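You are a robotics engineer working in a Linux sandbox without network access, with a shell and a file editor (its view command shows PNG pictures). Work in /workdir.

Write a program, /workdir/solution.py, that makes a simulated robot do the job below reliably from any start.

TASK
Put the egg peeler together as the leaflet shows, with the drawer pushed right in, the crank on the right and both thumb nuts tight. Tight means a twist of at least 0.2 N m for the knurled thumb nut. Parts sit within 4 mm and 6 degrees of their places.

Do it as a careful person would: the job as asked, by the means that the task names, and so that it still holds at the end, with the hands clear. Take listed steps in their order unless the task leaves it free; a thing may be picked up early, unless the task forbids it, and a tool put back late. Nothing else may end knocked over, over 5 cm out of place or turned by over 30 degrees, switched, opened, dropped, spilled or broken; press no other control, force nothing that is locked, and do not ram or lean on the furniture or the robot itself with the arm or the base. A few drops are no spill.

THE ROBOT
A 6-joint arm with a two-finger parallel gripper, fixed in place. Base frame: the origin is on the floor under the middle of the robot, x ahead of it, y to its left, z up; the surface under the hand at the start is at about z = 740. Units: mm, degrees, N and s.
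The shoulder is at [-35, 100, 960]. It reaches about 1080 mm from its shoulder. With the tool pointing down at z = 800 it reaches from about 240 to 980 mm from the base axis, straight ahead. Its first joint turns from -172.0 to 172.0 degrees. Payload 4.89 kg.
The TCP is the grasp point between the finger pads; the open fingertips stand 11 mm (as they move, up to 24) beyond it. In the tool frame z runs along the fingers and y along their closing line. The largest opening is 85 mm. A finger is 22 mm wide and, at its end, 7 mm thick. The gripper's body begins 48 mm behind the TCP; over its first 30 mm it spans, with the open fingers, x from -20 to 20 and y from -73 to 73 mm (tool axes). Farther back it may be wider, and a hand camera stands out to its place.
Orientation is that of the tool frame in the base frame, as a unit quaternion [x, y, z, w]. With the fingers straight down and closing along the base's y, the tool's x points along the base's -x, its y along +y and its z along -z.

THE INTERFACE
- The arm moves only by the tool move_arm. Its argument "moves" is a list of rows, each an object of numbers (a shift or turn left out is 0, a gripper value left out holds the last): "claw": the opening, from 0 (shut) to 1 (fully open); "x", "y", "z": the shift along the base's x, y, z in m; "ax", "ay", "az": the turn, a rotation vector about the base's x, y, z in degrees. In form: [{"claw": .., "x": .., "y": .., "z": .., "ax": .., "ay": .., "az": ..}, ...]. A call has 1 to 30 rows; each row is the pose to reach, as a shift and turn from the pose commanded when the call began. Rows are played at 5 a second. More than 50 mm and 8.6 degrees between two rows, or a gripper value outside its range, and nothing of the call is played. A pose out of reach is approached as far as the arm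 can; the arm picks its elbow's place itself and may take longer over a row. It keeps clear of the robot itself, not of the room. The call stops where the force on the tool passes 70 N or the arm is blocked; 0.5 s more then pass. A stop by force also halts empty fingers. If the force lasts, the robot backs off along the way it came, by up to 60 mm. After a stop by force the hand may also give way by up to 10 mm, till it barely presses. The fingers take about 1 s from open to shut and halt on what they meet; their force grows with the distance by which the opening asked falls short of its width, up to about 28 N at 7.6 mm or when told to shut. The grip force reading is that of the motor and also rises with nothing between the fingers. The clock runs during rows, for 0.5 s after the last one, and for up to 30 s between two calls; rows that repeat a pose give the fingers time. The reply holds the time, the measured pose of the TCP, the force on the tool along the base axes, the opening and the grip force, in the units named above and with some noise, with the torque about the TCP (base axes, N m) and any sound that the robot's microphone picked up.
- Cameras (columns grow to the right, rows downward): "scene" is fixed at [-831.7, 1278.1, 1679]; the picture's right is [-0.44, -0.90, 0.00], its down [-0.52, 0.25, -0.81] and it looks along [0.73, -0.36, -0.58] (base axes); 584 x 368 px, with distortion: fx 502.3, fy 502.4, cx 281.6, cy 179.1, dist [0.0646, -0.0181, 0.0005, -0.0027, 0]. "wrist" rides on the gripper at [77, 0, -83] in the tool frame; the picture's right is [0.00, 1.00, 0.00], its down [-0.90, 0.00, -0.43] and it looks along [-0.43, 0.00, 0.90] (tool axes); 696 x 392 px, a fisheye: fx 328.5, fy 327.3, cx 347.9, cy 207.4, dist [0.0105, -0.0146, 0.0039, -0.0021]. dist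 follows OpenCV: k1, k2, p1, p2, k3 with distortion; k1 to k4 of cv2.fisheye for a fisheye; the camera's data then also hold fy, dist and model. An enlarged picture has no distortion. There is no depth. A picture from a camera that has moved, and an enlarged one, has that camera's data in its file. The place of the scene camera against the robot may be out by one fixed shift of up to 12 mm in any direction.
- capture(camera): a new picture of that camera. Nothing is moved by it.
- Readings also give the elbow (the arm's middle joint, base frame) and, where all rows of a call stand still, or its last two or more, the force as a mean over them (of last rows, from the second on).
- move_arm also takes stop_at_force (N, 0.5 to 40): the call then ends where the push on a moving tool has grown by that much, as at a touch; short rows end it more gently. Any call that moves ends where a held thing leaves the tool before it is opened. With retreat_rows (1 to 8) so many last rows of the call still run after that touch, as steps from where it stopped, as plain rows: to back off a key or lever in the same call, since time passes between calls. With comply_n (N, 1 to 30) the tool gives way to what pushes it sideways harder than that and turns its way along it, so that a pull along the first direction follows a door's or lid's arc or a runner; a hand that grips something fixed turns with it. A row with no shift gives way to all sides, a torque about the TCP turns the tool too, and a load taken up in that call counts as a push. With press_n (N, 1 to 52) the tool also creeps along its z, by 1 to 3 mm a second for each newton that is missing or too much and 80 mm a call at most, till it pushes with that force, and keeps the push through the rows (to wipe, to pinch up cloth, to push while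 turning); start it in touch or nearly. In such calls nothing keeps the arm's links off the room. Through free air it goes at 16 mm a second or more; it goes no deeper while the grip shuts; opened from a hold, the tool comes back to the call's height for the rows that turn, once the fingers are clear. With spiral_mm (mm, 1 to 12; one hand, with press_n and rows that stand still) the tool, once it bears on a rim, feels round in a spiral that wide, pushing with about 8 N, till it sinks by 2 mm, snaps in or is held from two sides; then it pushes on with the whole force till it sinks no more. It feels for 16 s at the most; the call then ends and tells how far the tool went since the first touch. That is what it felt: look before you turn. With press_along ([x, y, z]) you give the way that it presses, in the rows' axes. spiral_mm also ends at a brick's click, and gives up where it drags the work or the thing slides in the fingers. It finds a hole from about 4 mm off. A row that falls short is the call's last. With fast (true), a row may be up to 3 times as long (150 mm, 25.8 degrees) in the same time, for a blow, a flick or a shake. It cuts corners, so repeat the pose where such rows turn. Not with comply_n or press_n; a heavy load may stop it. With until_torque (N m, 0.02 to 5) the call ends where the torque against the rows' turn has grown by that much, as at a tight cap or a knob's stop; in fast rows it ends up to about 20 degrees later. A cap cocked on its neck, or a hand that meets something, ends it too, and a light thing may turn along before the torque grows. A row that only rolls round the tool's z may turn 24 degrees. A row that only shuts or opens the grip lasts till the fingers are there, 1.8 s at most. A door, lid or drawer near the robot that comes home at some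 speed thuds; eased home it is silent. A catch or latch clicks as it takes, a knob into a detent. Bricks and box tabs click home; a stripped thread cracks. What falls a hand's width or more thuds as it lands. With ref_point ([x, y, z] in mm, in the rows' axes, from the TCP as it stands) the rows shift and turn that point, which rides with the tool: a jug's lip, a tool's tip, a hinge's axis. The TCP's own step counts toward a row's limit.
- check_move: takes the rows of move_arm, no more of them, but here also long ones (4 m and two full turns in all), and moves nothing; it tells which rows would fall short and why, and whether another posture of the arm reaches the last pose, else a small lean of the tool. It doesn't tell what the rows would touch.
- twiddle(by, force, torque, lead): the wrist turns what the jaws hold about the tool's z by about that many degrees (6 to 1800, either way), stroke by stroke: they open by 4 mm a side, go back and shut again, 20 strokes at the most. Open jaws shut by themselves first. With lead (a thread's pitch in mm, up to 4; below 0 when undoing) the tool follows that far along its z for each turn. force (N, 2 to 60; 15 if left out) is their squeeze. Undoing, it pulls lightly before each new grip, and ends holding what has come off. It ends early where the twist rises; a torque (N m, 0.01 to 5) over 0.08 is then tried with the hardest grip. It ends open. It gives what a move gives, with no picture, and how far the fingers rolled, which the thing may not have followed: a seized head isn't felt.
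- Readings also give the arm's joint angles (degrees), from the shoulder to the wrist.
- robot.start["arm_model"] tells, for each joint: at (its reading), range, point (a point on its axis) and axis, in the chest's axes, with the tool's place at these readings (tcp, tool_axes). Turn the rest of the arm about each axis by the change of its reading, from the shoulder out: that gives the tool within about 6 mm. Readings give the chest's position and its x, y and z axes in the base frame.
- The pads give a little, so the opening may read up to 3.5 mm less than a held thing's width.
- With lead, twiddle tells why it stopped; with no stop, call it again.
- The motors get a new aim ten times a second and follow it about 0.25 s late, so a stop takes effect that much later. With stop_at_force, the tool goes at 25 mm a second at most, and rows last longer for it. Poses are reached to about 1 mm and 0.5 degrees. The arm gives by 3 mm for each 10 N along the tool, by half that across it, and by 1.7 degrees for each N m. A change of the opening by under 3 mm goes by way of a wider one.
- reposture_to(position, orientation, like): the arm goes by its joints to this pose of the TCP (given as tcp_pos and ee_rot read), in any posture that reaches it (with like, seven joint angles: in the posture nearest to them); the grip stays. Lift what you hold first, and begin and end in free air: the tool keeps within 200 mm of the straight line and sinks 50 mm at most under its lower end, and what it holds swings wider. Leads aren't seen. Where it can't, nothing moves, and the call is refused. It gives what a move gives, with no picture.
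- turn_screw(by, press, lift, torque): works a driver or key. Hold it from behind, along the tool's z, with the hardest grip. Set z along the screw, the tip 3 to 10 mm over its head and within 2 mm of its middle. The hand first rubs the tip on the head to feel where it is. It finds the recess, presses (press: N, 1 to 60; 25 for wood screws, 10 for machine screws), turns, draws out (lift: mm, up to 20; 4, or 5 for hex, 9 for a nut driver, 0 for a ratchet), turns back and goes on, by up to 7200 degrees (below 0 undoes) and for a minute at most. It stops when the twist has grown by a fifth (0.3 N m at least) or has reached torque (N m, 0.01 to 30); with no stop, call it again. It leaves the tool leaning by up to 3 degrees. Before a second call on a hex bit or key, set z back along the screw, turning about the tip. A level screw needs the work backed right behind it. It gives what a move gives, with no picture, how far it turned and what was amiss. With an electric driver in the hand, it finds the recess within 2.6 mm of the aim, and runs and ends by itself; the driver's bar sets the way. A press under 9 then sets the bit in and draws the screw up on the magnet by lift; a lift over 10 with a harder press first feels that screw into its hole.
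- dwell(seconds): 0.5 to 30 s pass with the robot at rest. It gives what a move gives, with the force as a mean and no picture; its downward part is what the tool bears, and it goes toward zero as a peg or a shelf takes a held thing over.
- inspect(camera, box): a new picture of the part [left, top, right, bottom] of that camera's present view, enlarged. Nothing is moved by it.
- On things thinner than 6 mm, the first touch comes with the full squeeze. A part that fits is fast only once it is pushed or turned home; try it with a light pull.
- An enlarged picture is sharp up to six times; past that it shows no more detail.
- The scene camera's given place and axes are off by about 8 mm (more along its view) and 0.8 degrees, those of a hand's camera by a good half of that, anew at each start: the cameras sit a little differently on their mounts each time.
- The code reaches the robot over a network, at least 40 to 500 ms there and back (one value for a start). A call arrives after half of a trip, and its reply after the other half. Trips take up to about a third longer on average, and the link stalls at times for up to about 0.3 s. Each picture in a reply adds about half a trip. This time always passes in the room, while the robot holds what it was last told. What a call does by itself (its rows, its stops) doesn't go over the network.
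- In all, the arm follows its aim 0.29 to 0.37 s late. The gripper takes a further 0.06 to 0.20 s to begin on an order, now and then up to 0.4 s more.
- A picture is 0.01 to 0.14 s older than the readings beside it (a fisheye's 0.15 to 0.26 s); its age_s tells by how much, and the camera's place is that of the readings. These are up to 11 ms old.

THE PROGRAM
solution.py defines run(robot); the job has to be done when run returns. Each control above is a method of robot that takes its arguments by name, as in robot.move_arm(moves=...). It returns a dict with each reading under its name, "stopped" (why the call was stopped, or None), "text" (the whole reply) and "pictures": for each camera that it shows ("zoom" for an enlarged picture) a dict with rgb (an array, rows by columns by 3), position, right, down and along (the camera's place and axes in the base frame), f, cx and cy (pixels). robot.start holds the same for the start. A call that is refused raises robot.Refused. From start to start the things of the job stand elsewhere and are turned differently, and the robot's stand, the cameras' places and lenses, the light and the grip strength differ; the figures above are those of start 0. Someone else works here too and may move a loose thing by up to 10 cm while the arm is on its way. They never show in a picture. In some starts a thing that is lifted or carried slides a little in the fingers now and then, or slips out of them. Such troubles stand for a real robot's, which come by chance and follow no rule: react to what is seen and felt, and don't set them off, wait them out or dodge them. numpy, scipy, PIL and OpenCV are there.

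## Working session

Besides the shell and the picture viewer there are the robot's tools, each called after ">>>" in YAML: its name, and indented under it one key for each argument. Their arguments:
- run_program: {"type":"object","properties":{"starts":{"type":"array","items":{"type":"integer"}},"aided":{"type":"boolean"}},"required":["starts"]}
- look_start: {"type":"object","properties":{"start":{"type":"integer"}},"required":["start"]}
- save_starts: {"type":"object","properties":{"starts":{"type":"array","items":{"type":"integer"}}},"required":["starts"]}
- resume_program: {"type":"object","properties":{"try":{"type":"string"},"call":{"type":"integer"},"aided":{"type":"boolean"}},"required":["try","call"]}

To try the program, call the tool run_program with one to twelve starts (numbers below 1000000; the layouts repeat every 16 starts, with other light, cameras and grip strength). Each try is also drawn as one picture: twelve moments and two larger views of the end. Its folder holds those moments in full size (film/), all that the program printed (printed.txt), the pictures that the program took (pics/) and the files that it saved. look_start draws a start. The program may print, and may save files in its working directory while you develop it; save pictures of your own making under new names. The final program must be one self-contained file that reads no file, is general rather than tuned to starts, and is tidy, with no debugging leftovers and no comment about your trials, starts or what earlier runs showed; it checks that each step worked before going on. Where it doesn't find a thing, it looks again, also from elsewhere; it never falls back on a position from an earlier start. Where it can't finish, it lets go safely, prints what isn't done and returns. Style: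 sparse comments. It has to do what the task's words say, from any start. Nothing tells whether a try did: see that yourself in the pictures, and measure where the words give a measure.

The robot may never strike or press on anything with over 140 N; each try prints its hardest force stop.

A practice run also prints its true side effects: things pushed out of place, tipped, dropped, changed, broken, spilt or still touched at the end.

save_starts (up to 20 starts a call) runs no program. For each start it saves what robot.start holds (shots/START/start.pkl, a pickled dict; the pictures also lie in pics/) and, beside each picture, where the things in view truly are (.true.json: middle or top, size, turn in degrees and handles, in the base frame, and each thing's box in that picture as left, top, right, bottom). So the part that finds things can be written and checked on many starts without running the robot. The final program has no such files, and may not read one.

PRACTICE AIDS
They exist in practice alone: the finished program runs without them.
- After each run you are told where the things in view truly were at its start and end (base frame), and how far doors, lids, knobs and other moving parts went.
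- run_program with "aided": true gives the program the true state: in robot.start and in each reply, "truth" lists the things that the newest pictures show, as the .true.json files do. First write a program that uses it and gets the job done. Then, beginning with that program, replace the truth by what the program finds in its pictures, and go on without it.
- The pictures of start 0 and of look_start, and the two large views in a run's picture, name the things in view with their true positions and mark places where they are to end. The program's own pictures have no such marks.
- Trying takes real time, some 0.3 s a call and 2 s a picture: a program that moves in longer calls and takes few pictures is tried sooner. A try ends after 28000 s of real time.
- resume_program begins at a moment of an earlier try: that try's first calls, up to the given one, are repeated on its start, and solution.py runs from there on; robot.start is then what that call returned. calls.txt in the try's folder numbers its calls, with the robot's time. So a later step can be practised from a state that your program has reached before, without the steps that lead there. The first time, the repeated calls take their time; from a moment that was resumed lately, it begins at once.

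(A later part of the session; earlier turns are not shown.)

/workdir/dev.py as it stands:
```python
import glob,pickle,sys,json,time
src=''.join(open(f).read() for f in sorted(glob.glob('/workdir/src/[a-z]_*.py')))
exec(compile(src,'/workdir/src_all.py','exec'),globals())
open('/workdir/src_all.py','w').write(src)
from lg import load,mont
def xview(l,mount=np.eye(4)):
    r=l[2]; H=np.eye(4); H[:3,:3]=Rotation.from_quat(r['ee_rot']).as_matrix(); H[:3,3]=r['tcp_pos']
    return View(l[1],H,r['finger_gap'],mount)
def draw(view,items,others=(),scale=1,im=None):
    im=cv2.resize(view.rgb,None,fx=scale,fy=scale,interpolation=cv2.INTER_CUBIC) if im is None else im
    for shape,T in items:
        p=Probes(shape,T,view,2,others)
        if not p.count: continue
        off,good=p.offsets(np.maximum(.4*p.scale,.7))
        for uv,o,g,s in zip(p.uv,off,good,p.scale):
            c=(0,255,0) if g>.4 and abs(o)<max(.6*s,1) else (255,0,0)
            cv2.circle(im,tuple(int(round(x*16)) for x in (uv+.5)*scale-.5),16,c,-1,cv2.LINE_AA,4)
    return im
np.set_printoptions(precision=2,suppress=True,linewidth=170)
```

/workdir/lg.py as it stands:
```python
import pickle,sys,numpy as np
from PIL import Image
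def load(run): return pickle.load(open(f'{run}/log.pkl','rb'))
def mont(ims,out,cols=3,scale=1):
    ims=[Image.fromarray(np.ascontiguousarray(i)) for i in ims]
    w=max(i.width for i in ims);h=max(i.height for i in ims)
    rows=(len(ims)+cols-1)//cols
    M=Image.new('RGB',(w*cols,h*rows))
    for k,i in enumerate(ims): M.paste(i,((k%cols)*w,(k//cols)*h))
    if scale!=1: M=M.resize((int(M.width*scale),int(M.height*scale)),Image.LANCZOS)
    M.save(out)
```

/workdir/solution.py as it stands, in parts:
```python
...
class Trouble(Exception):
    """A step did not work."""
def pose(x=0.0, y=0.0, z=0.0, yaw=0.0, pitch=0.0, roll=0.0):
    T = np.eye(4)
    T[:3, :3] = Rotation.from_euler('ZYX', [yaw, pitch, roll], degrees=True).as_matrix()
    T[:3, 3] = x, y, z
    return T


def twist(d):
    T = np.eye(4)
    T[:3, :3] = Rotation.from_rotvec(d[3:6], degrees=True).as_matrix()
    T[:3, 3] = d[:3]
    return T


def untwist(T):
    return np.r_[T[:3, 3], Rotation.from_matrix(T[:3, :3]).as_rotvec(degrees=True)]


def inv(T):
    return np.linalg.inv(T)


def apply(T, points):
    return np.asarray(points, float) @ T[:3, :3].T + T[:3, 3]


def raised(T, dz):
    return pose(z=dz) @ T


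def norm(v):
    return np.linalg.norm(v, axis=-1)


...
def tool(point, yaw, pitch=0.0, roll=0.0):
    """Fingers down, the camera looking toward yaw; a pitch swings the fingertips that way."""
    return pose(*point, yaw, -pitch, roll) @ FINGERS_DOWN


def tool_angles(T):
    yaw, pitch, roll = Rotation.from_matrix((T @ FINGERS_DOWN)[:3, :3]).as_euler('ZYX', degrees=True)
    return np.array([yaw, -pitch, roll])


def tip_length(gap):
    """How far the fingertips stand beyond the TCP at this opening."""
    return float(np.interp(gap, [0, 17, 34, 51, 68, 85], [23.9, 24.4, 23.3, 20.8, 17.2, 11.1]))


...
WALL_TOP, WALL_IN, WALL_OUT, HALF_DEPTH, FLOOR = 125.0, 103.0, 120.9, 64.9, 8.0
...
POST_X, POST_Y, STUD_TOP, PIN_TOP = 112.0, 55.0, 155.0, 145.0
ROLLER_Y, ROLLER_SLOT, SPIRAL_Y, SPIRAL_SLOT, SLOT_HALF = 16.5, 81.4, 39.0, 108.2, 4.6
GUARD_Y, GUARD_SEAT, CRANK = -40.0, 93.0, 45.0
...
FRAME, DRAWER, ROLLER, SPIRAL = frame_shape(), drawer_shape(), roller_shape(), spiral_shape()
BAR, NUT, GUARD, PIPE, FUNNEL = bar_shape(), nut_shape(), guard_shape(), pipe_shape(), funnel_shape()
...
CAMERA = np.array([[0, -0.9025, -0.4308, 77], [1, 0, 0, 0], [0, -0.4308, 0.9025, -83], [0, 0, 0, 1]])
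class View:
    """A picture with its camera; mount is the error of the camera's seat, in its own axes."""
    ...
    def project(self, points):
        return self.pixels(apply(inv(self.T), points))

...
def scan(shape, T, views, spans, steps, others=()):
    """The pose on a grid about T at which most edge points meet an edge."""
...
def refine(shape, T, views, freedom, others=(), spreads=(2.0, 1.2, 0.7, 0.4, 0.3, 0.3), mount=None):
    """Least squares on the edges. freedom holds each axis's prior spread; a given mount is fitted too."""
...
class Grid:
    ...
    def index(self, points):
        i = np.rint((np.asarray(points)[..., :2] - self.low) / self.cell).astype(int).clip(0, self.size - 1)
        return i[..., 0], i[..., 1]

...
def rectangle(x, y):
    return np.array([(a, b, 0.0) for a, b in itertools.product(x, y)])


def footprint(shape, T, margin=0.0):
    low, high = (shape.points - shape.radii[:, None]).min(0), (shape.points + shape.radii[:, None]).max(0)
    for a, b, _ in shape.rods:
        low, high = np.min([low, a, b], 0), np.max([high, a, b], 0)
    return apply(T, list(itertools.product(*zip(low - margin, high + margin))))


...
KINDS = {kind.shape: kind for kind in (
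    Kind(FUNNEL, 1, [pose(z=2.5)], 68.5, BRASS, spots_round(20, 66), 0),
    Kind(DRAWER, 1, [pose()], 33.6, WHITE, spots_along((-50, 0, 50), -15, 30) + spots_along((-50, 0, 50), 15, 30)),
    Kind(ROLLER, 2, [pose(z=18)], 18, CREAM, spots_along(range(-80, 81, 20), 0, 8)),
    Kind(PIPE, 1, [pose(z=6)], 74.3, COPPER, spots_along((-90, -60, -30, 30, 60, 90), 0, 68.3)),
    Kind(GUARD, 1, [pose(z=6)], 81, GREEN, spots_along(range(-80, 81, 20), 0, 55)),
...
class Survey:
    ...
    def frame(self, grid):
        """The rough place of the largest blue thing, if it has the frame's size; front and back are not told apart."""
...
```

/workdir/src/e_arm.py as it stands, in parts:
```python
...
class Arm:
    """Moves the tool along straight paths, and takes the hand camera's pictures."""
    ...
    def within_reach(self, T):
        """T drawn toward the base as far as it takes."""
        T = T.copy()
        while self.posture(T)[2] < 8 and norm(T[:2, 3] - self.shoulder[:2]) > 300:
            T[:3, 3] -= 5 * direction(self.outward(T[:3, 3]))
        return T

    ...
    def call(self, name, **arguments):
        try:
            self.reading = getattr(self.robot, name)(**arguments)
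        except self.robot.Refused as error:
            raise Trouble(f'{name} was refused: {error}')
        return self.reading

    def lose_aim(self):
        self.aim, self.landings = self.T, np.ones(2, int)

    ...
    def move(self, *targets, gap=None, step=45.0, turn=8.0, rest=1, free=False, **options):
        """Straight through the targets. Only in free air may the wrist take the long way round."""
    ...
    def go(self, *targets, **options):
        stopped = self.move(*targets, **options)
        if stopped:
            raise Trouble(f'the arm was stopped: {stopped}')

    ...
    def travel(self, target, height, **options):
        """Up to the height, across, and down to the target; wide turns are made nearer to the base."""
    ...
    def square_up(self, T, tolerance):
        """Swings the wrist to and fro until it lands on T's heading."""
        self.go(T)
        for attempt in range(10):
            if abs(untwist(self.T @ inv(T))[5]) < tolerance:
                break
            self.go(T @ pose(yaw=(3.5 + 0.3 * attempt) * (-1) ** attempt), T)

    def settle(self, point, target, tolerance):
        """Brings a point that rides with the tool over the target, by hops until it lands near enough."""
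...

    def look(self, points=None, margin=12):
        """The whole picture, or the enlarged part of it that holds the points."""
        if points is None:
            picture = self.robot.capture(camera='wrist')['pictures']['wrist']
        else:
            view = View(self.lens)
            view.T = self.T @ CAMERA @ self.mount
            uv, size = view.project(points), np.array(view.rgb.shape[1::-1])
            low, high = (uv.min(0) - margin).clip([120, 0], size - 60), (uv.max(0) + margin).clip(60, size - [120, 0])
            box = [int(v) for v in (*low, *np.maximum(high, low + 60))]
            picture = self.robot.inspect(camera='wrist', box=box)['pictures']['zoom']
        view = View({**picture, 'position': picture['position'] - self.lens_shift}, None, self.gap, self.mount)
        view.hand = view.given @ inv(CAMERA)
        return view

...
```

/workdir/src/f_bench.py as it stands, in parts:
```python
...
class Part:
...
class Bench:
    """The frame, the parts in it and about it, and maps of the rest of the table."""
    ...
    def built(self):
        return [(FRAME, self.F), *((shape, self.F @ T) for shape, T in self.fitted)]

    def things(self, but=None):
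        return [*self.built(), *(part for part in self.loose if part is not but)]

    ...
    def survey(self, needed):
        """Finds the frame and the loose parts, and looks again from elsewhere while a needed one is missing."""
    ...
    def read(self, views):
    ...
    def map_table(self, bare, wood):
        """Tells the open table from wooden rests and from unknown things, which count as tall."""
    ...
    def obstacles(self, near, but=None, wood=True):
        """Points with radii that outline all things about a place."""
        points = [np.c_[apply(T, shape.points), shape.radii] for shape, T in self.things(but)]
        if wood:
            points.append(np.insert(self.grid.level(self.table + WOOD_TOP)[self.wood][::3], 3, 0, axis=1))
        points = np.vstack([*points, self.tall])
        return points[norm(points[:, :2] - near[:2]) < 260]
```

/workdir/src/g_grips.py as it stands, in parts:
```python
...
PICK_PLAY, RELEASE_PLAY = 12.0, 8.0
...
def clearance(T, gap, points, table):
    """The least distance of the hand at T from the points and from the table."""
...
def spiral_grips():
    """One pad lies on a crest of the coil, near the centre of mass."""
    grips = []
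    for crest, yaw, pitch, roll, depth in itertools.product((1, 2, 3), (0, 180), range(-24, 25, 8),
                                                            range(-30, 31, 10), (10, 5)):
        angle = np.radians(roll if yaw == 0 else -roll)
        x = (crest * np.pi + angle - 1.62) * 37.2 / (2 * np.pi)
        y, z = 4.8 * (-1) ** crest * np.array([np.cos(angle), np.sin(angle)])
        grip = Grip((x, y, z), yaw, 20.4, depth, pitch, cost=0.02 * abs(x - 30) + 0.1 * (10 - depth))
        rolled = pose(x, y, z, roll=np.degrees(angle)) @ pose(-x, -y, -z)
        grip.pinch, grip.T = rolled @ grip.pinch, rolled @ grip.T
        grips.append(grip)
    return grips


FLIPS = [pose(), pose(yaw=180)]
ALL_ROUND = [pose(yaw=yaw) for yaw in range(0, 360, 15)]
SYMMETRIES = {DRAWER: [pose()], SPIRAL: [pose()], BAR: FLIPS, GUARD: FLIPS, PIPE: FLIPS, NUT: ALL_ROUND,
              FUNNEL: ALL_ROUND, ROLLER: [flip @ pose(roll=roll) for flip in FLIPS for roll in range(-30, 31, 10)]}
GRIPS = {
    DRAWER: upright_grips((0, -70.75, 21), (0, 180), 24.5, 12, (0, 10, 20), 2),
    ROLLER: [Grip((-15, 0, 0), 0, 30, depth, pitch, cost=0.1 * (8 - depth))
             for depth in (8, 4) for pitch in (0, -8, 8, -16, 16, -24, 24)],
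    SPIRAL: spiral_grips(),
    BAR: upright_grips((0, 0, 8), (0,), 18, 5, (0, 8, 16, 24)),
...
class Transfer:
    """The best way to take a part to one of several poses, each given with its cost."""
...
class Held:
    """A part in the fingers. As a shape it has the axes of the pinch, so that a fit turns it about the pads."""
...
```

```bash
cd /workdir; python - <<'E'
s=open('src/g_grips.py').read()
s=s.replace("angle = np.radians(roll if yaw == 0 else -roll)","angle = np.radians(roll)").replace("roll=np.degrees(angle))","roll=roll)")
open('src/g_grips.py','w').write(s)
E
cat > src/i_hand.py <<'E'


# ---------------------------------------------------------------- picking, carrying and seating

PLAY_IN_HAND = {SPIRAL: (2, 2, 2, 4, 2, 3), PIPE: (0.5, 0.2, 0.5, 0.4, 1, 2), DRAWER: (1, 0.3, 0.5, 1, 1, 0.3),
                FUNNEL: (0.7, 0.2, 0.5, 0.3, 1, 0), NUT: (0.7, 0.1, 0.3, 0, 1, 0), ROLLER: (1.5, 0.1, 0.7, 0, 1, 0.1)}


class Hand:
    def __init__(self, bench):
        self.bench, self.arm, self.held = bench, bench.arm, None

    def cruise(self):
        """The tool's level at which what it holds passes over everything."""
        hang = 24.0
        if self.held:
            hang = self.arm.T[2, 3] - footprint(self.held.part.shape, self.arm.T @ self.held.T)[:, 2].min()
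        return self.bench.top + 22 + max(hang, 24.0)

    def spot(self, part, T):
        """Measures the part in a close picture; returns its pose, or None if it is not there."""
        shape, kind = part.shape, KINDS[part.shape]
        view, others, turns = self.arm.look(footprint(shape, T, 15)), self.bench.things(part), bool(kind.period)
        guess = scan(shape, T, [view], (8, 8, 0, 0, 0, 4 * turns), (1, 1, 1, 1, 1, 0.5), others)
        fit = refine(shape, guess, [view], (3, 3, 0, 3 * (shape is SPIRAL), 0, 2 * turns), others)
        note('spot', shape.name, fit, untwist(inv(T) @ fit.T), view=view, draw=[(shape, fit.T)])  #dev
        return fit.T if fit.support > 0.35 else None

    def pick(self, transfer):
        arm, part, grip = self.arm, transfer.part, transfer.grip
        hover = arm.within_reach(transfer.source @ grip.T @ pose(z=-100))
        arm.travel(hover, self.cruise(), gap=grip.width + PICK_PLAY, rest=2)
        symmetry = inv(part.T) @ transfer.source
        T = self.spot(part, part.T)
        if T is None:
            raise Trouble(f'the {part.shape.name} is not where it was')
        part.T = T
        goal = T @ symmetry @ grip.T
        arm.go(goal @ pose(z=-65), rest=0)
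        stopped = arm.move(goal, step=5, stop_at_force=5)
        note('descend', stopped, untwist(inv(goal) @ arm.T), arm.force)  #dev
        if stopped:
            if (inv(goal) @ arm.T)[2, 3] < -3:
                arm.go(goal @ pose(z=-80))
                raise Trouble(f'the fingers met something above the {part.shape.name}')
            arm.go(arm.aim @ pose(z=-1.5))
        gap = arm.grip(0)
        note('grip', gap, grip.width, arm.reading['finger_force'], arm.force)  #dev
        if not -4.5 < gap - grip.width < 3:
            self.let_go(grip.width + PICK_PLAY)
            raise Trouble(f'the fingers missed the {part.shape.name}')
        self.held = Held(part, grip)
        self.held.pinch = twist(untwist(inv(arm.T) @ goal) * [1, 0, 1, 0, 1, 0]) @ self.held.pinch
        self.bench.loose.remove(part)
        if arm.move(raised(arm.aim, 30), step=5, stop_at_force=14, rest=3):
            raise Trouble(f'the {part.shape.name} did not come up')
        note('lifted', arm.gap, arm.force, arm.reading['ft_torque'])  #dev

    def let_go(self, gap):
        self.arm.grip(gap)
        self.held = None
        self.arm.go(self.arm.within_reach(self.arm.aim @ pose(z=-70)), step=20)

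    def measure_held(self, view):
        """Updates how the part lies in the fingers, where it may have slid."""
        held = self.held
        play = PLAY_IN_HAND.get(held.part.shape, (1, 0.1, 0.4, 0.2, 1, 0.1))
        start = view.hand @ held.pinch
        fit = refine(held, start, [view], play)
        slid = scan(held, start, [view], (10, 0, 12, 0, 14, 0), (1, 1, 1, 1, 1, 1))
        other = refine(held, slid, [view], np.maximum(play, [1, 0, 1, 0, 1, 0]))
        note('held', held.part.shape.name, fit, untwist(inv(start) @ fit.T), other, untwist(inv(start) @ other.T), view=view, draw=[(held, fit.T)])  #dev
        if other.support > fit.support + 0.1:
            fit = other
        if fit.support > 0.3:
            held.pinch = inv(view.hand) @ fit.T

    def present(self, seat, height):
        """Carries the part over its seat and measures both it and the frame."""
        arm, bench, held = self.arm, self.bench, self.held
        hover = bench.F @ pose(-0.4 * seat[0, 3], 0, height) @ seat @ inv(held.T)
        arm.travel(arm.within_reach(hover), self.cruise(), rest=2)
        view = arm.look() if held.part.shape is DRAWER else arm.look(whole=True)
        self.measure_held(view)
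        others = [*bench.built()[1:], (held.part.shape, view.hand @ held.T)]
        fit = refine(FRAME, bench.F, [view], (2, 2, 0, 0, 0, 0.5), others)
        note('frame', fit, untwist(inv(bench.F) @ fit.T), view=view, draw=[(FRAME, fit.T)], others=others)  #dev
        if fit.support < 0.35:
            raise Trouble('the frame has moved')
        if norm(untwist(inv(bench.F) @ fit.T)[[0, 1, 5]] * [1, 1, 2]) > 1.0:
            bench.F = fit.T

    def lower(self, seat, entry, tip, tolerance):
        """Lowers the part into its seat; it first meets the frame at its tip, entry mm above the seat."""
        arm, held = self.arm, self.held
        P = self.bench.F @ seat
        goal = P @ inv(held.T)
        arm.square_up(raised(goal, max(entry, self.bench.top - apply(P, tip)[2]) + 8), tolerance)
        point = apply(held.T, tip)

        def left():
            return (apply(arm.T, point) - apply(P, tip))[2]

        def sink(level, **options):
            return arm.move(raised(arm.aim, level - left()), **options)
        for attempt in range(3):
            arm.settle(point, apply(P, tip) + (entry + 3) * Z, 0.35)
            note('settled', untwist(inv(P) @ arm.T @ held.T), left())  #dev
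            stopped = sink(max(entry - 6, -1), step=1, stop_at_force=3, rest=0) or sink(-1.5, step=3, stop_at_force=5)
            note('sunk', stopped and stopped[:20], left(), untwist(inv(P) @ arm.T @ held.T), arm.force, arm.reading['ft_torque'])  #dev
            if left() < 1.5:
                return
            arm.play([arm.aim] * 2, press_n=6, spiral_mm=2.5, press_along=[0, 0, -1])
            note('spiral', arm.reading['stopped'], left(), untwist(inv(P) @ arm.T @ held.T), arm.force, arm.reading['ft_torque'])  #dev
            if left() < 1.5:
                return
            if left() < entry - 4:
                sink(-1.5, step=3, stop_at_force=6)
                note('sunk', left(), arm.force)  #dev
                if left() < 1.5:
                    return
            sink(entry + 6, step=5)
            arm.square_up(raised(goal, max(entry, self.bench.top - apply(P, tip)[2]) + 8), tolerance)
        raise Trouble(f'the {held.part.shape.name} does not go in')

    def confirm(self, shape, seat):
        """Checks in a picture that the part sits in the frame, and books it there."""
        arm, bench = self.arm, self.bench
        P = bench.F @ seat
        view = arm.look(footprint(shape, P, 10))
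        fit = refine(shape, P, [view], (2, 2, 2, 1, 1, 1), bench.built())
        note('confirm', shape.name, fit, untwist(inv(P) @ fit.T), view=view, draw=[(shape, fit.T)], others=bench.built())  #dev
        bench.fitted.append((shape, seat))
        bench.missing.remove(shape)
E
cat > src/j_job.py <<'E'


# ---------------------------------------------------------------- the leaflet's steps

BAR_TOP = WALL_TOP + 16
DRAWER_HOME = pose(0, 0.2, FLOOR)


class Job:
    def __init__(self, robot):
        self.arm = Arm(robot)
        self.bench = Bench(self.arm)
        self.hand = Hand(self.bench)

    def take(self, shape, seats, lift, grips=None):
        """Picks up the handiest part of that shape; seats are (pose in the frame, cost). Returns the seat."""
        bench = self.bench
        if not bench.of(shape):
            raise Trouble(f'no {shape.name} is to be seen')
        targets = [(bench.F @ seat, cost) for seat, cost in seats]
        transfer = min((Transfer(bench, part, targets, lift, grips) for part in bench.of(shape)), key=lambda t: t.cost)
        if transfer.cost == np.inf:
            raise Trouble(f'the {shape.name} is out of reach')
        note('take', shape.name, transfer.cost, tool_angles(transfer.source @ transfer.grip.T), tool_angles(transfer.target @ transfer.grip.T), transfer.grip.pinch[:3, 3])  #dev
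        self.hand.pick(transfer)
        return inv(bench.F) @ transfer.target

    def put(self, shape, seat, entry, tip=(0, 0, 0), tolerance=0.15, final=None):
        hand = self.hand
        hand.present(seat, entry + 70)
        hand.lower(seat, entry, tip, tolerance)
        hand.let_go(hand.held.grip.width + RELEASE_PLAY)
        self.arm.go(self.arm.within_reach(raised(self.arm.aim, 40)), rest=2)
        hand.confirm(shape, seat if final is None else final)

    def drawer(self):
        arm, bench, hand = self.arm, self.bench, self.hand
        seat = self.take(DRAWER, [(pose(0, -130, FLOOR + 3), 0)], 60)
        hand.present(seat, 110)
        held = hand.held

        def at(y, z):
            return bench.F @ pose(0, y, FLOOR + z) @ inv(held.T)
        arm.go(at(-134, 110), at(-134, 60), rest=0)
        arm.go(at(-134, 3.3), step=5, stop_at_force=5)
        points = bench.obstacles(bench.F[:3, 3])
        y = next(y for y in range(-40, -130, -2) if clearance(at(y, 0), held.grip.width + RELEASE_PLAY, points, 0) > 4)
        stopped = arm.move(at(y, 3.3), step=4, stop_at_force=5)
        note('drawer in', y, stopped, untwist(inv(bench.F) @ arm.T @ held.T), arm.force)  #dev
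        arm.move(at(y, -1), step=1, stop_at_force=2)
        note('drawer down', untwist(inv(bench.F) @ arm.T @ held.T), arm.force)  #dev
        arm.grip(held.grip.width + RELEASE_PLAY)
        hand.held = None
        arm.go(raised(arm.aim, 30), step=10, stop_at_force=6)
        arm.go(bench.F @ pose(0, -25) @ inv(bench.F) @ raised(arm.aim, 20))

        def pusher(y, z=0):
            return bench.F @ tool((0, y - 83 - 11, 17 + FLOOR + z), 90, 8) @ pose(z=-tip_length(0))
        arm.travel(pusher(y - 10, 60), hand.cruise(), gap=0)
        arm.go(pusher(y - 10), step=5, stop_at_force=5)
        stopped = arm.move(pusher(-5), step=4, stop_at_force=6, rest=0) or arm.move(pusher(4), step=0.8, stop_at_force=5)
        note('drawer pushed', stopped, untwist(inv(pusher(0)) @ arm.T), arm.force, arm.reading['text'][-200:])  #dev
        arm.go(pusher(-15), arm.within_reach(pusher(-30, 110)), step=15, gap=0, rest=2)
        hand.confirm(DRAWER, DRAWER_HOME)

    def roller(self, y):
        home = pose(0, y, ROLLER_SLOT + 3.8)
        seats = [(raised(home, dz) @ flip, 0.05 * dz) for dz in (0, 14, 17, 20, 23) for flip in FLIPS]
        seat = self.take(ROLLER, seats, 70)
        self.put(ROLLER, seat, WALL_TOP + 3.8 - seat[2, 3], final=home)

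    def spiral(self):
        seats = [(pose(0, SPIRAL_Y, SPIRAL_SLOT + 3.5, roll=roll), 0) for roll in range(-30, 211, 10)]
        self.put(SPIRAL, self.take(SPIRAL, seats, 50), WALL_TOP - SPIRAL_SLOT)

    def bar(self, x):
        seat = self.take(BAR, [(pose(x, 0, WALL_TOP, yaw), 0) for yaw in (90, -90)], 50)
        self.put(BAR, seat, STUD_TOP - WALL_TOP, apply(inv(seat), (x, -POST_Y, WALL_TOP)), 0.2)

    def nut(self, x):
        arm, hand = self.arm, self.hand
        seat = self.take(NUT, [(pose(x, -POST_Y, STUD_TOP) @ turn, 0) for turn in ALL_ROUND], 30, GRIPS[NUT][:1])
        hand.present(seat, 60)
        P, held = self.bench.F @ seat, hand.held
        arm.go(raised(P @ inv(held.T), 10))
        arm.settle(held.T[:3, 3], P[:3, 3] + 3 * Z, 0.35)
        arm.move(raised(arm.aim, -20), step=1, stop_at_force=3)
        note('nut down', untwist(inv(P) @ arm.T @ held.T), arm.force)  #dev
        for _ in range(4):
            arm.call('twiddle', by=1440, torque=0.3, lead=1.0, force=20)
            note('twiddle', untwist(inv(P) @ arm.T @ held.T), arm.reading['text'])  #dev
            arm.lose_aim()
            if arm.reading['stopped']:
                break
        hand.let_go(40)
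        arm.go(arm.within_reach(raised(arm.aim, 20)), rest=2)
        hand.confirm(NUT, pose(x, -POST_Y, BAR_TOP))

    def guard(self):
        seat = self.take(GUARD, [(pose(0, GUARD_Y, GUARD_SEAT) @ flip, 0) for flip in FLIPS], 80)
        self.put(GUARD, seat, WALL_TOP - GUARD_SEAT)

    def pipe(self):
        seat = self.take(PIPE, [(pose(z=WALL_TOP) @ flip, 0) for flip in FLIPS], 50)
        self.put(PIPE, seat, BAR_TOP - WALL_TOP, tolerance=0.1)

    def funnel(self):
        seat = self.take(FUNNEL, [(pose(z=WALL_TOP + 71) @ turn, 0) for turn in ALL_ROUND], 35)
        self.put(FUNNEL, seat, 18, tolerance=1.0)


def run(robot):
    job = Job(robot)
    job.bench.survey(set(job.bench.missing))
    for step, *arguments in ((job.drawer,), (job.roller, -ROLLER_Y), (job.roller, ROLLER_Y), (job.spiral,),
                             (job.bar, -POST_X), (job.bar, POST_X), (job.nut, -POST_X), (job.nut, POST_X),
                             (job.guard,), (job.pipe,), (job.funnel,)):
        step(*arguments)
E
python - <<'E'
s=open('/workdir/src/e_arm.py').read()
old=s[s.index("    def look(self"):s.index("        view = View({**picture")]
new='''    def look(self, points=None, whole=False):
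        """The whole picture, or enlarged: the part of it that holds the points, or its whole middle."""
        if points is None and not whole:
            picture = self.robot.capture(camera='wrist')['pictures']['wrist']
        else:
            view = View(self.lens)
            view.T = self.T @ CAMERA @ self.mount
            size = np.array(view.rgb.shape[1::-1])
            uv = np.array([(0, 0), size]) if whole else view.project(points)
            low, high = (uv.min(0) - 12).clip([120, 0], size - [180, 60]), (uv.max(0) + 12).clip(60, size - [120, 0])
            box = [int(v) for v in (*low, *np.maximum(high, low + 60))]
            picture = self.robot.inspect(camera='wrist', box=box)['pictures']['zoom']
'''
s=s.replace(old,new)
open('/workdir/src/e_arm.py','w').write(s)
E
cat > x/devlog.py <<'E'


# ---- development log
import pickle, time, traceback
np.set_printoptions(precision=2, suppress=True, linewidth=200)
_log, _state = [], dict(calls=0, t=0, truth={})
_file = open('log.txt', 'w')


def _fmt(a):
    if isinstance(a, Fit):
        return f'<{a.support:.2f} n{a.count}>'
    if isinstance(a, float):
        return f'{a:.2f}'
    return str(a).replace('\n', ' | ')


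def note(*a, view=None, draw=(), others=()):
    tag = ''
    if view is not None:
        k = len(_log)
        tag = f' #{k}'
        def plain(items):
            return [(s.part.shape.name, T @ s.local) if isinstance(s, Held) else (s.name, T) for s, T in items]
        _log.append(dict(name=a[0], jpg=cv2.imencode('.jpg', view.rgb, [1, 96])[1], draw=plain(draw), others=plain(others),
                         view={n: v for n, v in vars(view).items() if n not in ('rgb', 'tones')}, truth=dict(_state['truth'])))
    _file.write(f"{_state['calls']:4d} {_state['t']:6.1f} " + ' '.join(map(_fmt, a)) + tag + '\n')
    _file.flush()


class _Spy:
    def __init__(s, robot):
        s.robot, s.Refused, s.start = robot, robot.Refused, robot.start

    def __getattr__(s, n):
        def f(**k):
            r = getattr(s.robot, n)(**k)
            _state['calls'] += 1
            _state['t'] = r.get('t', _state['t'])
            if 'truth' in r and n in ('capture', 'inspect'):
                _state['truth'] = {(t['name'], i): t for i, t in enumerate(r['truth'])}
            for key in r:
                if 'sound' in key or 'heard' in key:
                    note('SOUND', r[key])
            if r.get('stopped') and 'as much as was asked' not in r['stopped']:
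                note('STOPPED', r['stopped'])
            return r
        return f


_run = run


def run(robot):
    try:
        _run(_Spy(robot))
    except Exception:
        note('CRASH', traceback.format_exc())
        print(traceback.format_exc()[-300:])
    pickle.dump(_log, open('log.pkl', 'wb'))
E
cat > mk.sh <<'E'
cd /workdir; cat src/[a-z]_*.py x/devlog.py > solution.py; python -m py_compile solution.py
E
cat >> dev.py <<'E'
def note(*a,**k): pass
SH={s.name:s for s in (FRAME,*KINDS)}
def lview(e):
    v=View.__new__(View); v.__dict__.update(e['view']); v.rgb=cv2.imdecode(e['jpg'],1); v.tones={}; return v
def items(l): return [(SH[n],T) for n,T in l]
def show(run,ks,out='v/a.png',cols=3,scale=1,marks=True):
    L=load(glob.glob('runs/'+run)[-1])
    mont([draw(lview(L[k]),items(L[k]['draw']) if marks else [],items(L[k]['others'])) for k in ks],out,cols,scale)
E
sh mk.sh
cat > t7.py <<'E'
from dev import *
class R: pass
def bench_of(s):
    d=pickle.load(open(f'v/sv{s}.pkl','rb')); r=R(); r.start=pickle.load(open(f'shots/{s%16}/start.pkl','rb'))
    arm=Arm(r); b=Bench(arm); b.F=d['F']; b.loose=[Part(SH[n],T) for n,T in d['parts']]; b.grid=Grid([d['mid']],620,3)
    b.map_table(d['bare'],d['wood']>.5); b.truth=d['truth']; return b
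def picture(b):
    G=b.grid; im=np.zeros((*G.size,3),np.uint8); im[b.open]=150; im[b.wood]=(200,120,40); im[b.unknown]=(90,0,90)
    b.P=lambda p:cv2.convexHull(np.rint((p[:,:2]-G.low)/3).astype(np.int32)[:,::-1].copy())
    for sh,T in b.loose: cv2.polylines(im,[b.P(footprint(sh,T))],True,(0,255,0))
    cv2.polylines(im,[b.P(footprint(FRAME,b.F))],True,(0,200,255))
    for t in b.truth:
        if 'leaf' in t['name']: cv2.polylines(im,[b.P(apply(pose(*t['centre'],t['yaw']),rectangle((-210,210),(-96,96))))],True,(255,0,0))
    return im
SS=[32,33,34,35,36,37,40,42,43,45,46,47]
if __name__=='__main__':
    mont([picture(bench_of(s))[::-1,::-1] for s in SS],'v/a.png',4)
    b=bench_of(37)
    for shape,seats in ((DRAWER,[pose(0,-130,11)]),(ROLLER,[pose(0,16.5,85)@f for f in FLIPS]),(SPIRAL,[pose(0,39,112,roll=r) for r in range(-30,211,10)]),(NUT,[pose(112,-55,155)@t for t in ALL_ROUND]),(FUNNEL,[pose(0,0,196)@t for t in ALL_ROUND]),(PIPE,[pose(0,0,125)@t for t in FLIPS]),(GUARD,[pose(0,-40,93)@t for t in FLIPS])):
        t0=time.time(); t=Transfer(b,b.of(shape)[0],[(b.F@s,0) for s in seats],50)
        print(shape.name,round(t.cost,2),tool_angles(t.source@t.grip.T),tool_angles(t.target@t.grip.T),t.grip.pinch[:3,3],round(time.time()-t0,1))
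E
python t7.py
```

```text
shell drawer 0.23 [136.07  -0.04  -0.02] [137.81   0.01   0.01] [  0.   -70.75  21.  ] 0.0
rubber roller 6.86 [ 49.33   0.01 -20.  ] [137.81   0.01   0.01] [-15.   0.   0.] 0.1
feed spiral 1.85 [53.36  0.02 28.  ] [-42.19  -0.01  -0.01] [29.68  4.51  1.64] 0.4
thumb nut 0.24 [45. -0. -0.] [47.81 -0.01  0.01] [0.  0.  9.5] 0.1
water funnel 0.09 [135.     0.    -0.01] [62.81 -0.    0.01] [ 0.  0. 54.] 0.1
spray pipe 0.1 [-52.75  -0.     0.  ] [47.81 -0.01  0.01] [ 0.  0. 82.] 0.0
splash guard 0.09 [37.11 -0.02 -0.03] [137.81   0.01   0.01] [-15.   0.  66.] 0.0
```

View /workdir/v/a.png

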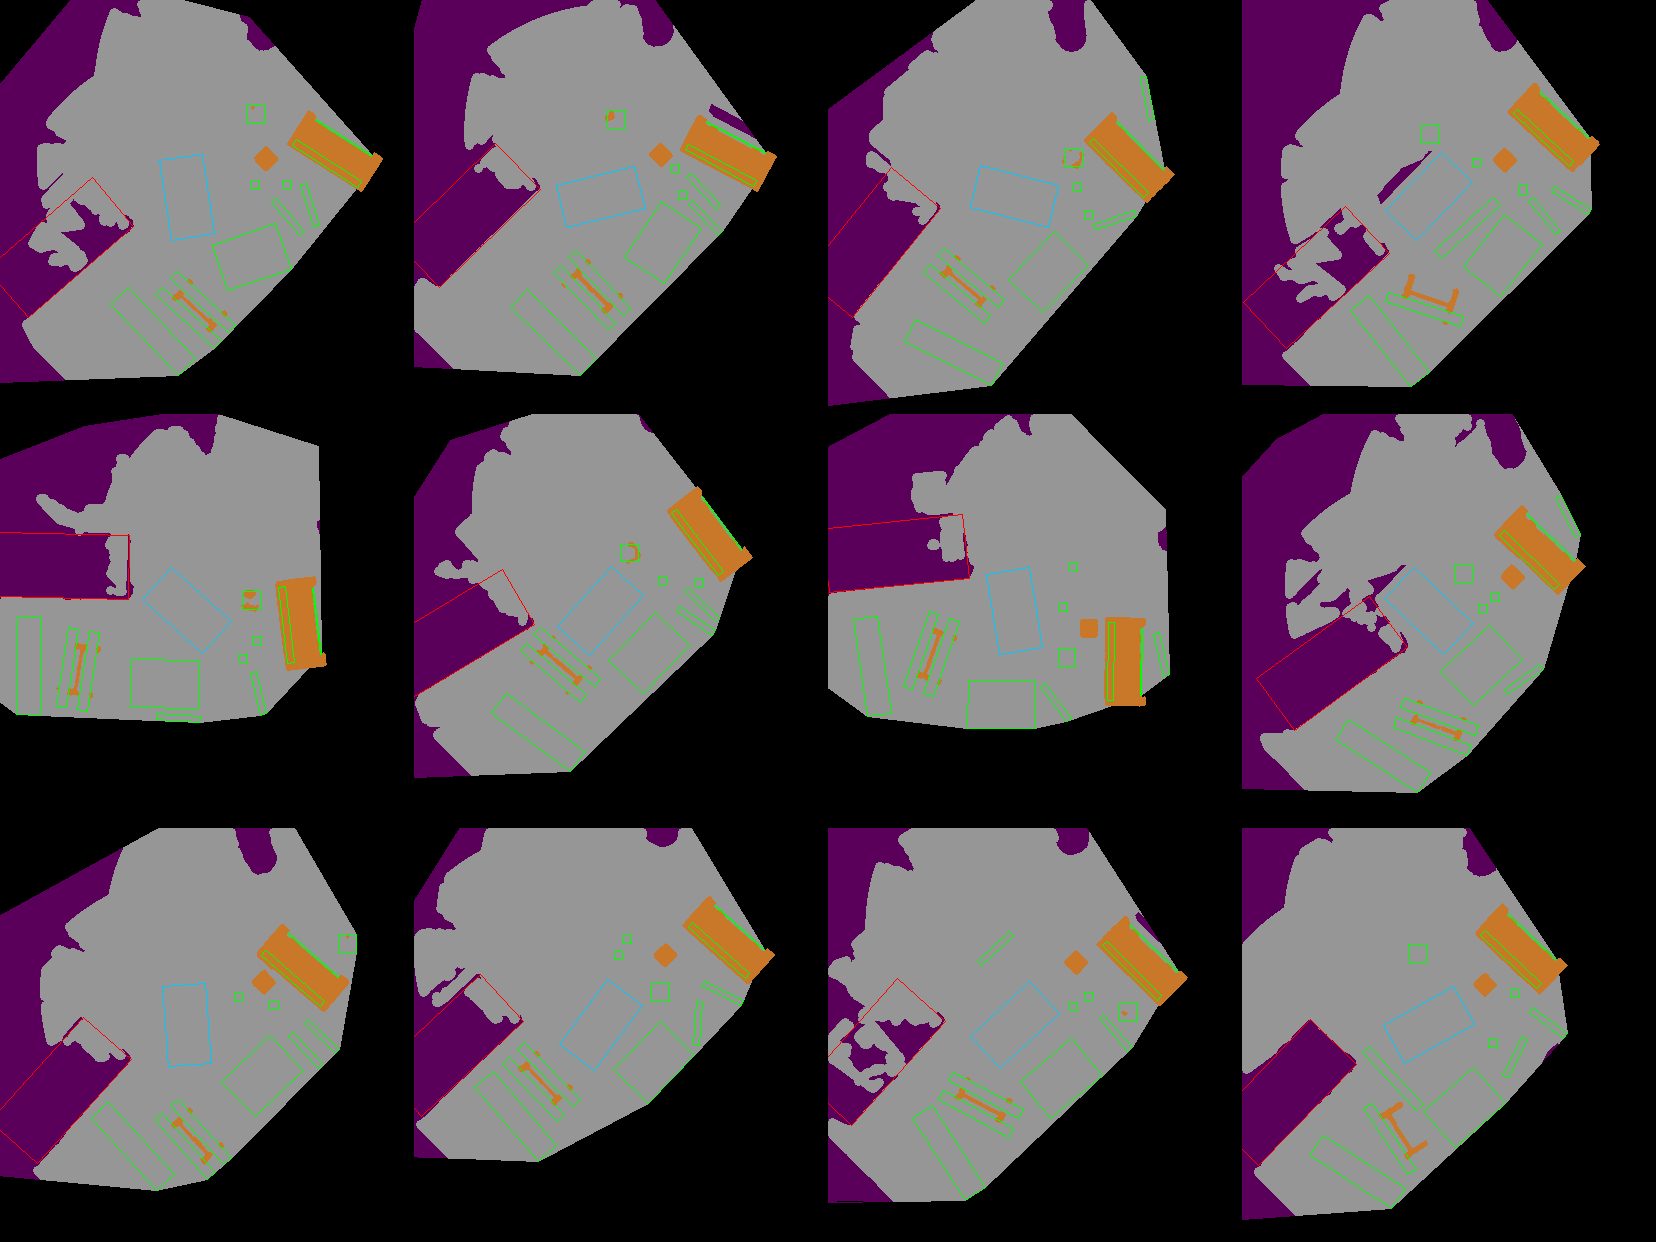

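>>> run_program:
  starts: [21,22,25,28,29,30]
  aided: true

```text
start 21: the program ran to its end; ended at 189 s after 74 calls; force stops 0; side effects: none; picture: runs/013_start21/film.png
truly, at the start (base frame, mm): egg peeler frame middle [309.0, 757.0, 817.0], turned -42.0 degrees; shell drawer middle [182.0, 612.0, 757.0], turned -44.0 degrees; rubber roller middle [123.0, 899.0, 761.0], turned 49.0 degrees; rubber roller middle [172.0, 858.0, 761.0], turned 49.0 degrees; feed spiral with crank middle [-56.0, 944.0, 752.0], turned 54.0 degrees; bearing bar middle [328.0, 454.0, 748.0], turned -44.0 degrees; bearing bar middle [279.0, 472.0, 748.0], turned -34.0 degrees; copper spray pipe middle [514.0, 467.0, 790.0], turned 37.0 degrees; water funnel middle [483.0, 671.0, 778.0], turned -58.0 degrees; splash guard middle [569.0, 394.0, 783.0], turned 37.0 degrees; knurled thumb nut middle [399.0, 572.0, 747.0], turned 104.0 degrees; knurled thumb nut middle [393.0, 462.0, 747.0], turned -46.0 degrees
truly, at the end (base frame, mm): egg peeler frame middle [309.0, 757.0, 817.0], turned -42.0 degrees; shell drawer middle [278.0, 723.0, 765.0], turned -40.0 degrees; rubber roller middle [298.0, 745.0, 825.0], turned 138.0 degrees; rubber roller middle [172.0, 858.0, 761.0], turned 49.0 degrees; feed spiral with crank middle [-56.0, 944.0, 752.0], turned 54.0 degrees; bearing bar middle [328.0, 454.0, 748.0], turned -44.0 degrees; bearing bar middle [279.0, 472.0, 748.0], turned -34.0 degrees; copper spray pipe middle [514.0, 467.0, 790.0], turned 37.0 degrees; water funnel middle [483.0, 671.0, 778.0], turned -58.0 degrees; splash guard middle [569.0, 394.0, 783.0], turned 37.0 degrees; knurled thumb nut middle [399.0, 572.0, 747.0], turned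 104.0 degrees; knurled thumb nut middle [393.0, 462.0, 747.0], turned -46.0 degrees; roller rest middle [148.0, 879.0, 749.0], turned -41.0 degrees; leaflet middle [242.0, 1184.0, 873.0], turned -59.0 degrees
55, in pick
    arm.go(goal @ pose(z=-65), rest=0)
    ~~~~~~^^^^^^^^^^^^^^^^^^^^^^^^^^^^
  File "solution.py", line 870, in go
    stopped = self.move(*targets, **options)
  File "solution.py", line 855, in move
    raise Trouble('a pose is out of reach')
<run_path>.Trouble: a pose is out of reach

start 22: the program ran to its end; ended at 99 s after 39 calls; force stops 0; side effects: none; picture: runs/013_start22/film.png
truly, at the start (base frame, mm): egg peeler frame middle [332.0, 728.0, 817.0], turned -89.0 degrees; shell drawer middle [48.0, 613.0, 757.0], turned 138.0 degrees; rubber roller middle [-54.0, 811.0, 761.0], turned 42.0 degrees; rubber roller middle [-11.0, 763.0, 761.0], turned 42.0 degrees; feed spiral with crank middle [-115.0, 912.0, 752.0], turned 33.0 degrees; bearing bar middle [237.0, 523.0, 748.0], turned -59.0 degrees; bearing bar middle [265.0, 419.0, 748.0], turned -36.0 degrees; copper spray pipe middle [449.0, 410.0, 790.0], turned 49.0 degrees; water funnel middle [440.0, 517.0, 778.0], turned -24.0 degrees; splash guard middle [518.0, 350.0, 783.0], turned 49.0 degrees; knurled thumb nut middle [320.0, 498.0, 747.0], turned -38.0 degrees; knurled thumb nut middle [386.0, 434.0, 747.0], turned -64.0 degrees; roller rest middle [-32.0, 787.0, 749.0], turned -48.0 degrees
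truly, at the end (base frame, mm): egg peeler frame middle [332.0, 728.0, 817.0], turned -89.0 degrees; shell drawer middle [46.0, 612.0, 757.0], turned 138.0 degrees; rubber roller middle [-54.0, 811.0, 761.0], turned 42.0 degrees; rubber roller middle [-11.0, 763.0, 761.0], turned 42.0 degrees; feed spiral with crank middle [-115.0, 912.0, 752.0], turned 33.0 degrees; bearing bar middle [237.0, 523.0, 748.0], turned -59.0 degrees; bearing bar middle [265.0, 419.0, 748.0], turned -36.0 degrees; copper spray pipe middle [449.0, 410.0, 790.0], turned 49.0 degrees; water funnel middle [440.0, 517.0, 778.0], turned -24.0 degrees; splash guard middle [518.0, 350.0, 783.0], turned 49.0 degrees; knurled thumb nut middle [320.0, 498.0, 747.0], turned -38.0 degrees; roller rest middle [-32.0, 787.0, 749.0], turned -48.0 degrees; funnel block middle [440.0, 517.0, 750.0], turned -24.0 degrees; leaflet middle [142.0, 1079.0, 873.0], turned -34.0 degrees
^^^^^^^^^^^^^^^^^^^^^^^^^^^^^^^^^^^^^^^^^^^^^^^^^^^^^^^^^^^^^^^^^^^^^^^^^^^^
  File "solution.py", line 872, in go
    raise Trouble(f'the arm was stopped: {stopped}')
<run_path>.Trouble: the arm was stopped: stopped in row 8: the held thing left the tool; the commanded pose is now the measured one

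start 25: the program ran to its end; ended at 218 s after 103 calls; force stops 0; side effects: none; picture: runs/013_start25/film.png
truly, at the start (base frame, mm): egg peeler frame middle [315.0, 767.0, 817.0], turned -58.0 degrees; shell drawer middle [178.0, 632.0, 757.0], turned -51.0 degrees; rubber roller middle [64.0, 884.0, 761.0], turned 51.0 degrees; rubber roller middle [114.0, 844.0, 761.0], turned 51.0 degrees; feed spiral with crank middle [-57.0, 949.0, 752.0], turned 62.0 degrees; bearing bar middle [340.0, 447.0, 748.0], turned -40.0 degrees; bearing bar middle [411.0, 416.0, 748.0], turned -52.0 degrees; copper spray pipe middle [559.0, 477.0, 790.0], turned 42.0 degrees; water funnel middle [452.0, 639.0, 773.0], turned -26.0 degrees; splash guard middle [621.0, 409.0, 783.0], turned 42.0 degrees; knurled thumb nut middle [353.0, 544.0, 747.0], turned -125.0 degrees; knurled thumb nut middle [416.0, 532.0, 747.0], turned -80.0 degrees; drying stand middle [589.0, 444.0, 752.0], turned -48.0 degrees; funnel block middle [516.0, 587.0, 750.0], turned -45.0 degrees
truly, at the end (base frame, mm): egg peeler frame middle [315.0, 767.0, 817.0], turned -58.0 degrees; shell drawer middle [275.0, 743.0, 765.0], turned -58.0 degrees; feed spiral with crank middle [-61.0, 951.0, 752.0], turned 62.0 degrees; bearing bar middle [340.0, 447.0, 748.0], turned -40.0 degrees; bearing bar middle [411.0, 416.0, 748.0], turned -52.0 degrees; copper spray pipe middle [559.0, 477.0, 790.0], turned 42.0 degrees; water funnel middle [452.0, 639.0, 773.0], turned -26.0 degrees; splash guard middle [621.0, 409.0, 783.0], turned 42.0 degrees; knurled thumb nut middle [353.0, 544.0, 747.0], turned -125.0 degrees; roller rest middle [89.0, 864.0, 749.0], turned -39.0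 degrees; leaflet middle [292.0, 1094.0, 873.0], turned -49.0 degrees
             ~~~~~~~~~^^^^^^^^^^^^^^^^^^^
  File "solution.py", line 1375, in take
    self.hand.pick(transfer)
    ~~~~~~~~~~~~~~^^^^^^^^^^
  File "solution.py", line 1267, in pick
    raise Trouble(f'the fingers missed the {part.shape.name}')
<run_path>.Trouble: the fingers missed the feed spiral

start 28: the program ran to its end; ended at 234 s after 91 calls; force stops 0; side effects: ep roller0 is still touched; picture: runs/013_start28/film.png
truly, at the start (base frame, mm): egg peeler frame middle [281.0, 754.0, 817.0], turned -44.0 degrees; shell drawer middle [227.0, 522.0, 757.0], turned -51.0 degrees; rubber roller middle [61.0, 860.0, 761.0], turned 46.0 degrees; rubber roller middle [107.0, 815.0, 761.0], turned 46.0 degrees; feed spiral with crank middle [-17.0, 965.0, 752.0], turned 69.0 degrees; bearing bar middle [297.0, 399.0, 748.0], turned 134.0 degrees; bearing bar middle [348.0, 389.0, 748.0], turned 140.0 degrees; copper spray pipe middle [455.0, 422.0, 790.0], turned 47.0 degrees; water funnel middle [516.0, 660.0, 773.0], turned 160.0 degrees; splash guard middle [523.0, 359.0, 783.0], turned 47.0 degrees; knurled thumb nut middle [346.0, 587.0, 747.0], turned -96.0 degrees; knurled thumb nut middle [446.0, 490.0, 747.0], turned 108.0 degrees; roller rest middle [84.0, 837.0, 749.0], turned -44.0 degrees
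truly, at the end (base frame, mm): egg peeler frame middle [280.0, 753.0, 817.0], turned -44.0 degrees; shell drawer middle [250.0, 722.0, 765.0], turned -44.0 degrees; rubber roller middle [270.0, 743.0, 901.0], turned 136.0 degrees; rubber roller middle [107.0, 815.0, 761.0], turned 46.0 degrees; feed spiral with crank middle [-17.0, 965.0, 752.0], turned 69.0 degrees; bearing bar middle [297.0, 399.0, 748.0], turned 134.0 degrees; bearing bar middle [348.0, 389.0, 748.0], turned 140.0 degrees; copper spray pipe middle [455.0, 422.0, 790.0], turned 47.0 degrees; water funnel middle [516.0, 660.0, 773.0], turned 160.0 degrees; splash guard middle [523.0, 359.0, 783.0], turned 47.0 degrees; knurled thumb nut middle [346.0, 587.0, 747.0], turned -96.0 degrees; knurled thumb nut middle [446.0, 490.0, 747.0], turned 108.0 degrees; roller rest middle [84.0, 838.0, 749.0], turned -44.0 degrees; funnel block middle [481.0, 551.0, 750.0], turned -45.0 degrees; leaflet middle [227.0, 1131.0, 873.0], turned -41.0 degrees; drying stand middle [488.0, 391.0, 752.0], turned -43.0 degrees
^^^^^^^^^^^^
  File "solution.py", line 1381, in put
    hand.lower(seat, entry, tip, tolerance)
    ~~~~~~~~~~^^^^^^^^^^^^^^^^^^^^^^^^^^^^^
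  File "solution.py", line 1340, in lower
    raise Trouble(f'the {held.part.shape.name} does not go in')
<run_path>.Trouble: the rubber roller does not go in

start 29: the program ran to its end; ended at 230 s after 89 calls; force stops 0; side effects: none; picture: runs/013_start29/film.png
truly, at the start (base frame, mm): egg peeler frame middle [273.0, 675.0, 817.0], turned -36.0 degrees; shell drawer middle [161.0, 514.0, 757.0], turned -45.0 degrees; rubber roller middle [78.0, 877.0, 761.0], turned 44.0 degrees; rubber roller middle [123.0, 831.0, 761.0], turned 44.0 degrees; feed spiral with crank middle [-4.0, 930.0, 752.0], turned 40.0 degrees; bearing bar middle [276.0, 383.0, 748.0], turned -95.0 degrees; bearing bar middle [366.0, 309.0, 748.0], turned -26.0 degrees; copper spray pipe middle [495.0, 321.0, 790.0], turned 48.0 degrees; water funnel middle [370.0, 494.0, 773.0], turned 97.0 degrees; splash guard middle [563.0, 259.0, 783.0], turned 48.0 degrees; knurled thumb nut middle [482.0, 623.0, 747.0], turned 165.0 degrees; knurled thumb nut middle [528.0, 596.0, 747.0], turned 128.0 degrees
truly, at the end (base frame, mm): egg peeler frame middle [273.0, 675.0, 817.0], turned -36.0 degrees; shell drawer middle [247.0, 638.0, 765.0], turned -36.0 degrees; rubber roller middle [282.0, 688.0, 825.0], turned 144.0 degrees; rubber roller middle [263.0, 661.0, 825.0], turned 144.0 degrees; feed spiral with crank middle [1.0, 927.0, 752.0], turned 43.0 degrees; bearing bar middle [276.0, 383.0, 748.0], turned -95.0 degrees; bearing bar middle [366.0, 309.0, 748.0], turned -26.0 degrees; copper spray pipe middle [495.0, 321.0, 790.0], turned 48.0 degrees; water funnel middle [370.0, 494.0, 773.0], turned 97.0 degrees; splash guard middle [563.0, 259.0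, 783.0], turned 48.0 degrees; knurled thumb nut middle [482.0, 623.0, 747.0], turned 165.0 degrees; knurled thumb nut middle [528.0, 596.0, 747.0], turned 128.0 degrees; roller rest middle [100.0, 854.0, 749.0], turned -46.0 degrees; leaflet middle [210.0, 1125.0, 873.0], turned -47.0 degrees
^^^^^^^^^^^^^^^
  File "solution.py", line 1375, in take
    self.hand.pick(transfer)
    ~~~~~~~~~~~~~~^^^^^^^^^^
  File "solution.py", line 1261, in pick
    raise Trouble(f'the fingers met something above the {part.shape.name}')
<run_path>.Trouble: the fingers met something above the feed spiral

start 30: the program ran to its end; ended at 213 s after 101 calls; force stops 0; side effects: none; picture: runs/013_start30/film.png
truly, at the start (base frame, mm): egg peeler frame middle [331.0, 700.0, 817.0], turned -47.0 degrees; shell drawer middle [168.0, 562.0, 757.0], turned -50.0 degrees; rubber roller middle [63.0, 818.0, 761.0], turned 62.0 degrees; rubber roller middle [119.0, 787.0, 761.0], turned 62.0 degrees; feed spiral with crank middle [-55.0, 898.0, 752.0], turned 33.0 degrees; bearing bar middle [559.0, 758.0, 748.0], turned -137.0 degrees; bearing bar middle [307.0, 398.0, 748.0], turned 131.0 degrees; copper spray pipe middle [493.0, 349.0, 790.0], turned 45.0 degrees; water funnel middle [366.0, 360.0, 773.0], turned -146.0 degrees; splash guard middle [558.0, 284.0, 783.0], turned 45.0 degrees; knurled thumb nut middle [415.0, 478.0, 747.0], turned 66.0 degrees; knurled thumb nut middle [386.0, 524.0, 747.0], turned -172.0 degrees; roller rest middle [91.0, 802.0, 749.0], turned -28.0 degrees
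truly, at the end (base frame, mm): egg peeler frame middle [331.0, 700.0, 817.0], turned -47.0 degrees; shell drawer middle [299.0, 669.0, 765.0], turned -48.0 degrees; rubber roller middle [343.0, 712.0, 825.0], turned 133.0 degrees; rubber roller middle [319.0, 689.0, 825.0], turned 133.0 degrees; feed spiral with crank middle [-58.0, 903.0, 752.0], turned 33.0 degrees; bearing bar middle [559.0, 758.0, 748.0], turned -137.0 degrees; bearing bar middle [307.0, 398.0, 748.0], turned 131.0 degrees; copper spray pipe middle [493.0, 349.0, 790.0], turned 45.0 degrees; water funnel middle [366.0, 360.0, 773.0], turned -146.0 degrees; splash guard middle [558.0, 284.0, 783.0], turned 45.0 degrees; knurled thumb nut middle [415.0, 478.0, 747.0], turned 66.0 degrees; knurled thumb nut middle [386.0, 524.0, 747.0], turned -172.0 degrees; roller rest middle [91.0, 802.0, 749.0], turned -28.0 degrees; leaflet middle [249.0, 1120.0, 873.0], turned -42.0 degrees
             ~~~~~~~~~^^^^^^^^^^^^^^^^^^^
  File "solution.py", line 1375, in take
    self.hand.pick(transfer)
    ~~~~~~~~~~~~~~^^^^^^^^^^
  File "solution.py", line 1267, in pick
    raise Trouble(f'the fingers missed the {part.shape.name}')
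<run_path>.Trouble: the fingers missed the feed spiral
```

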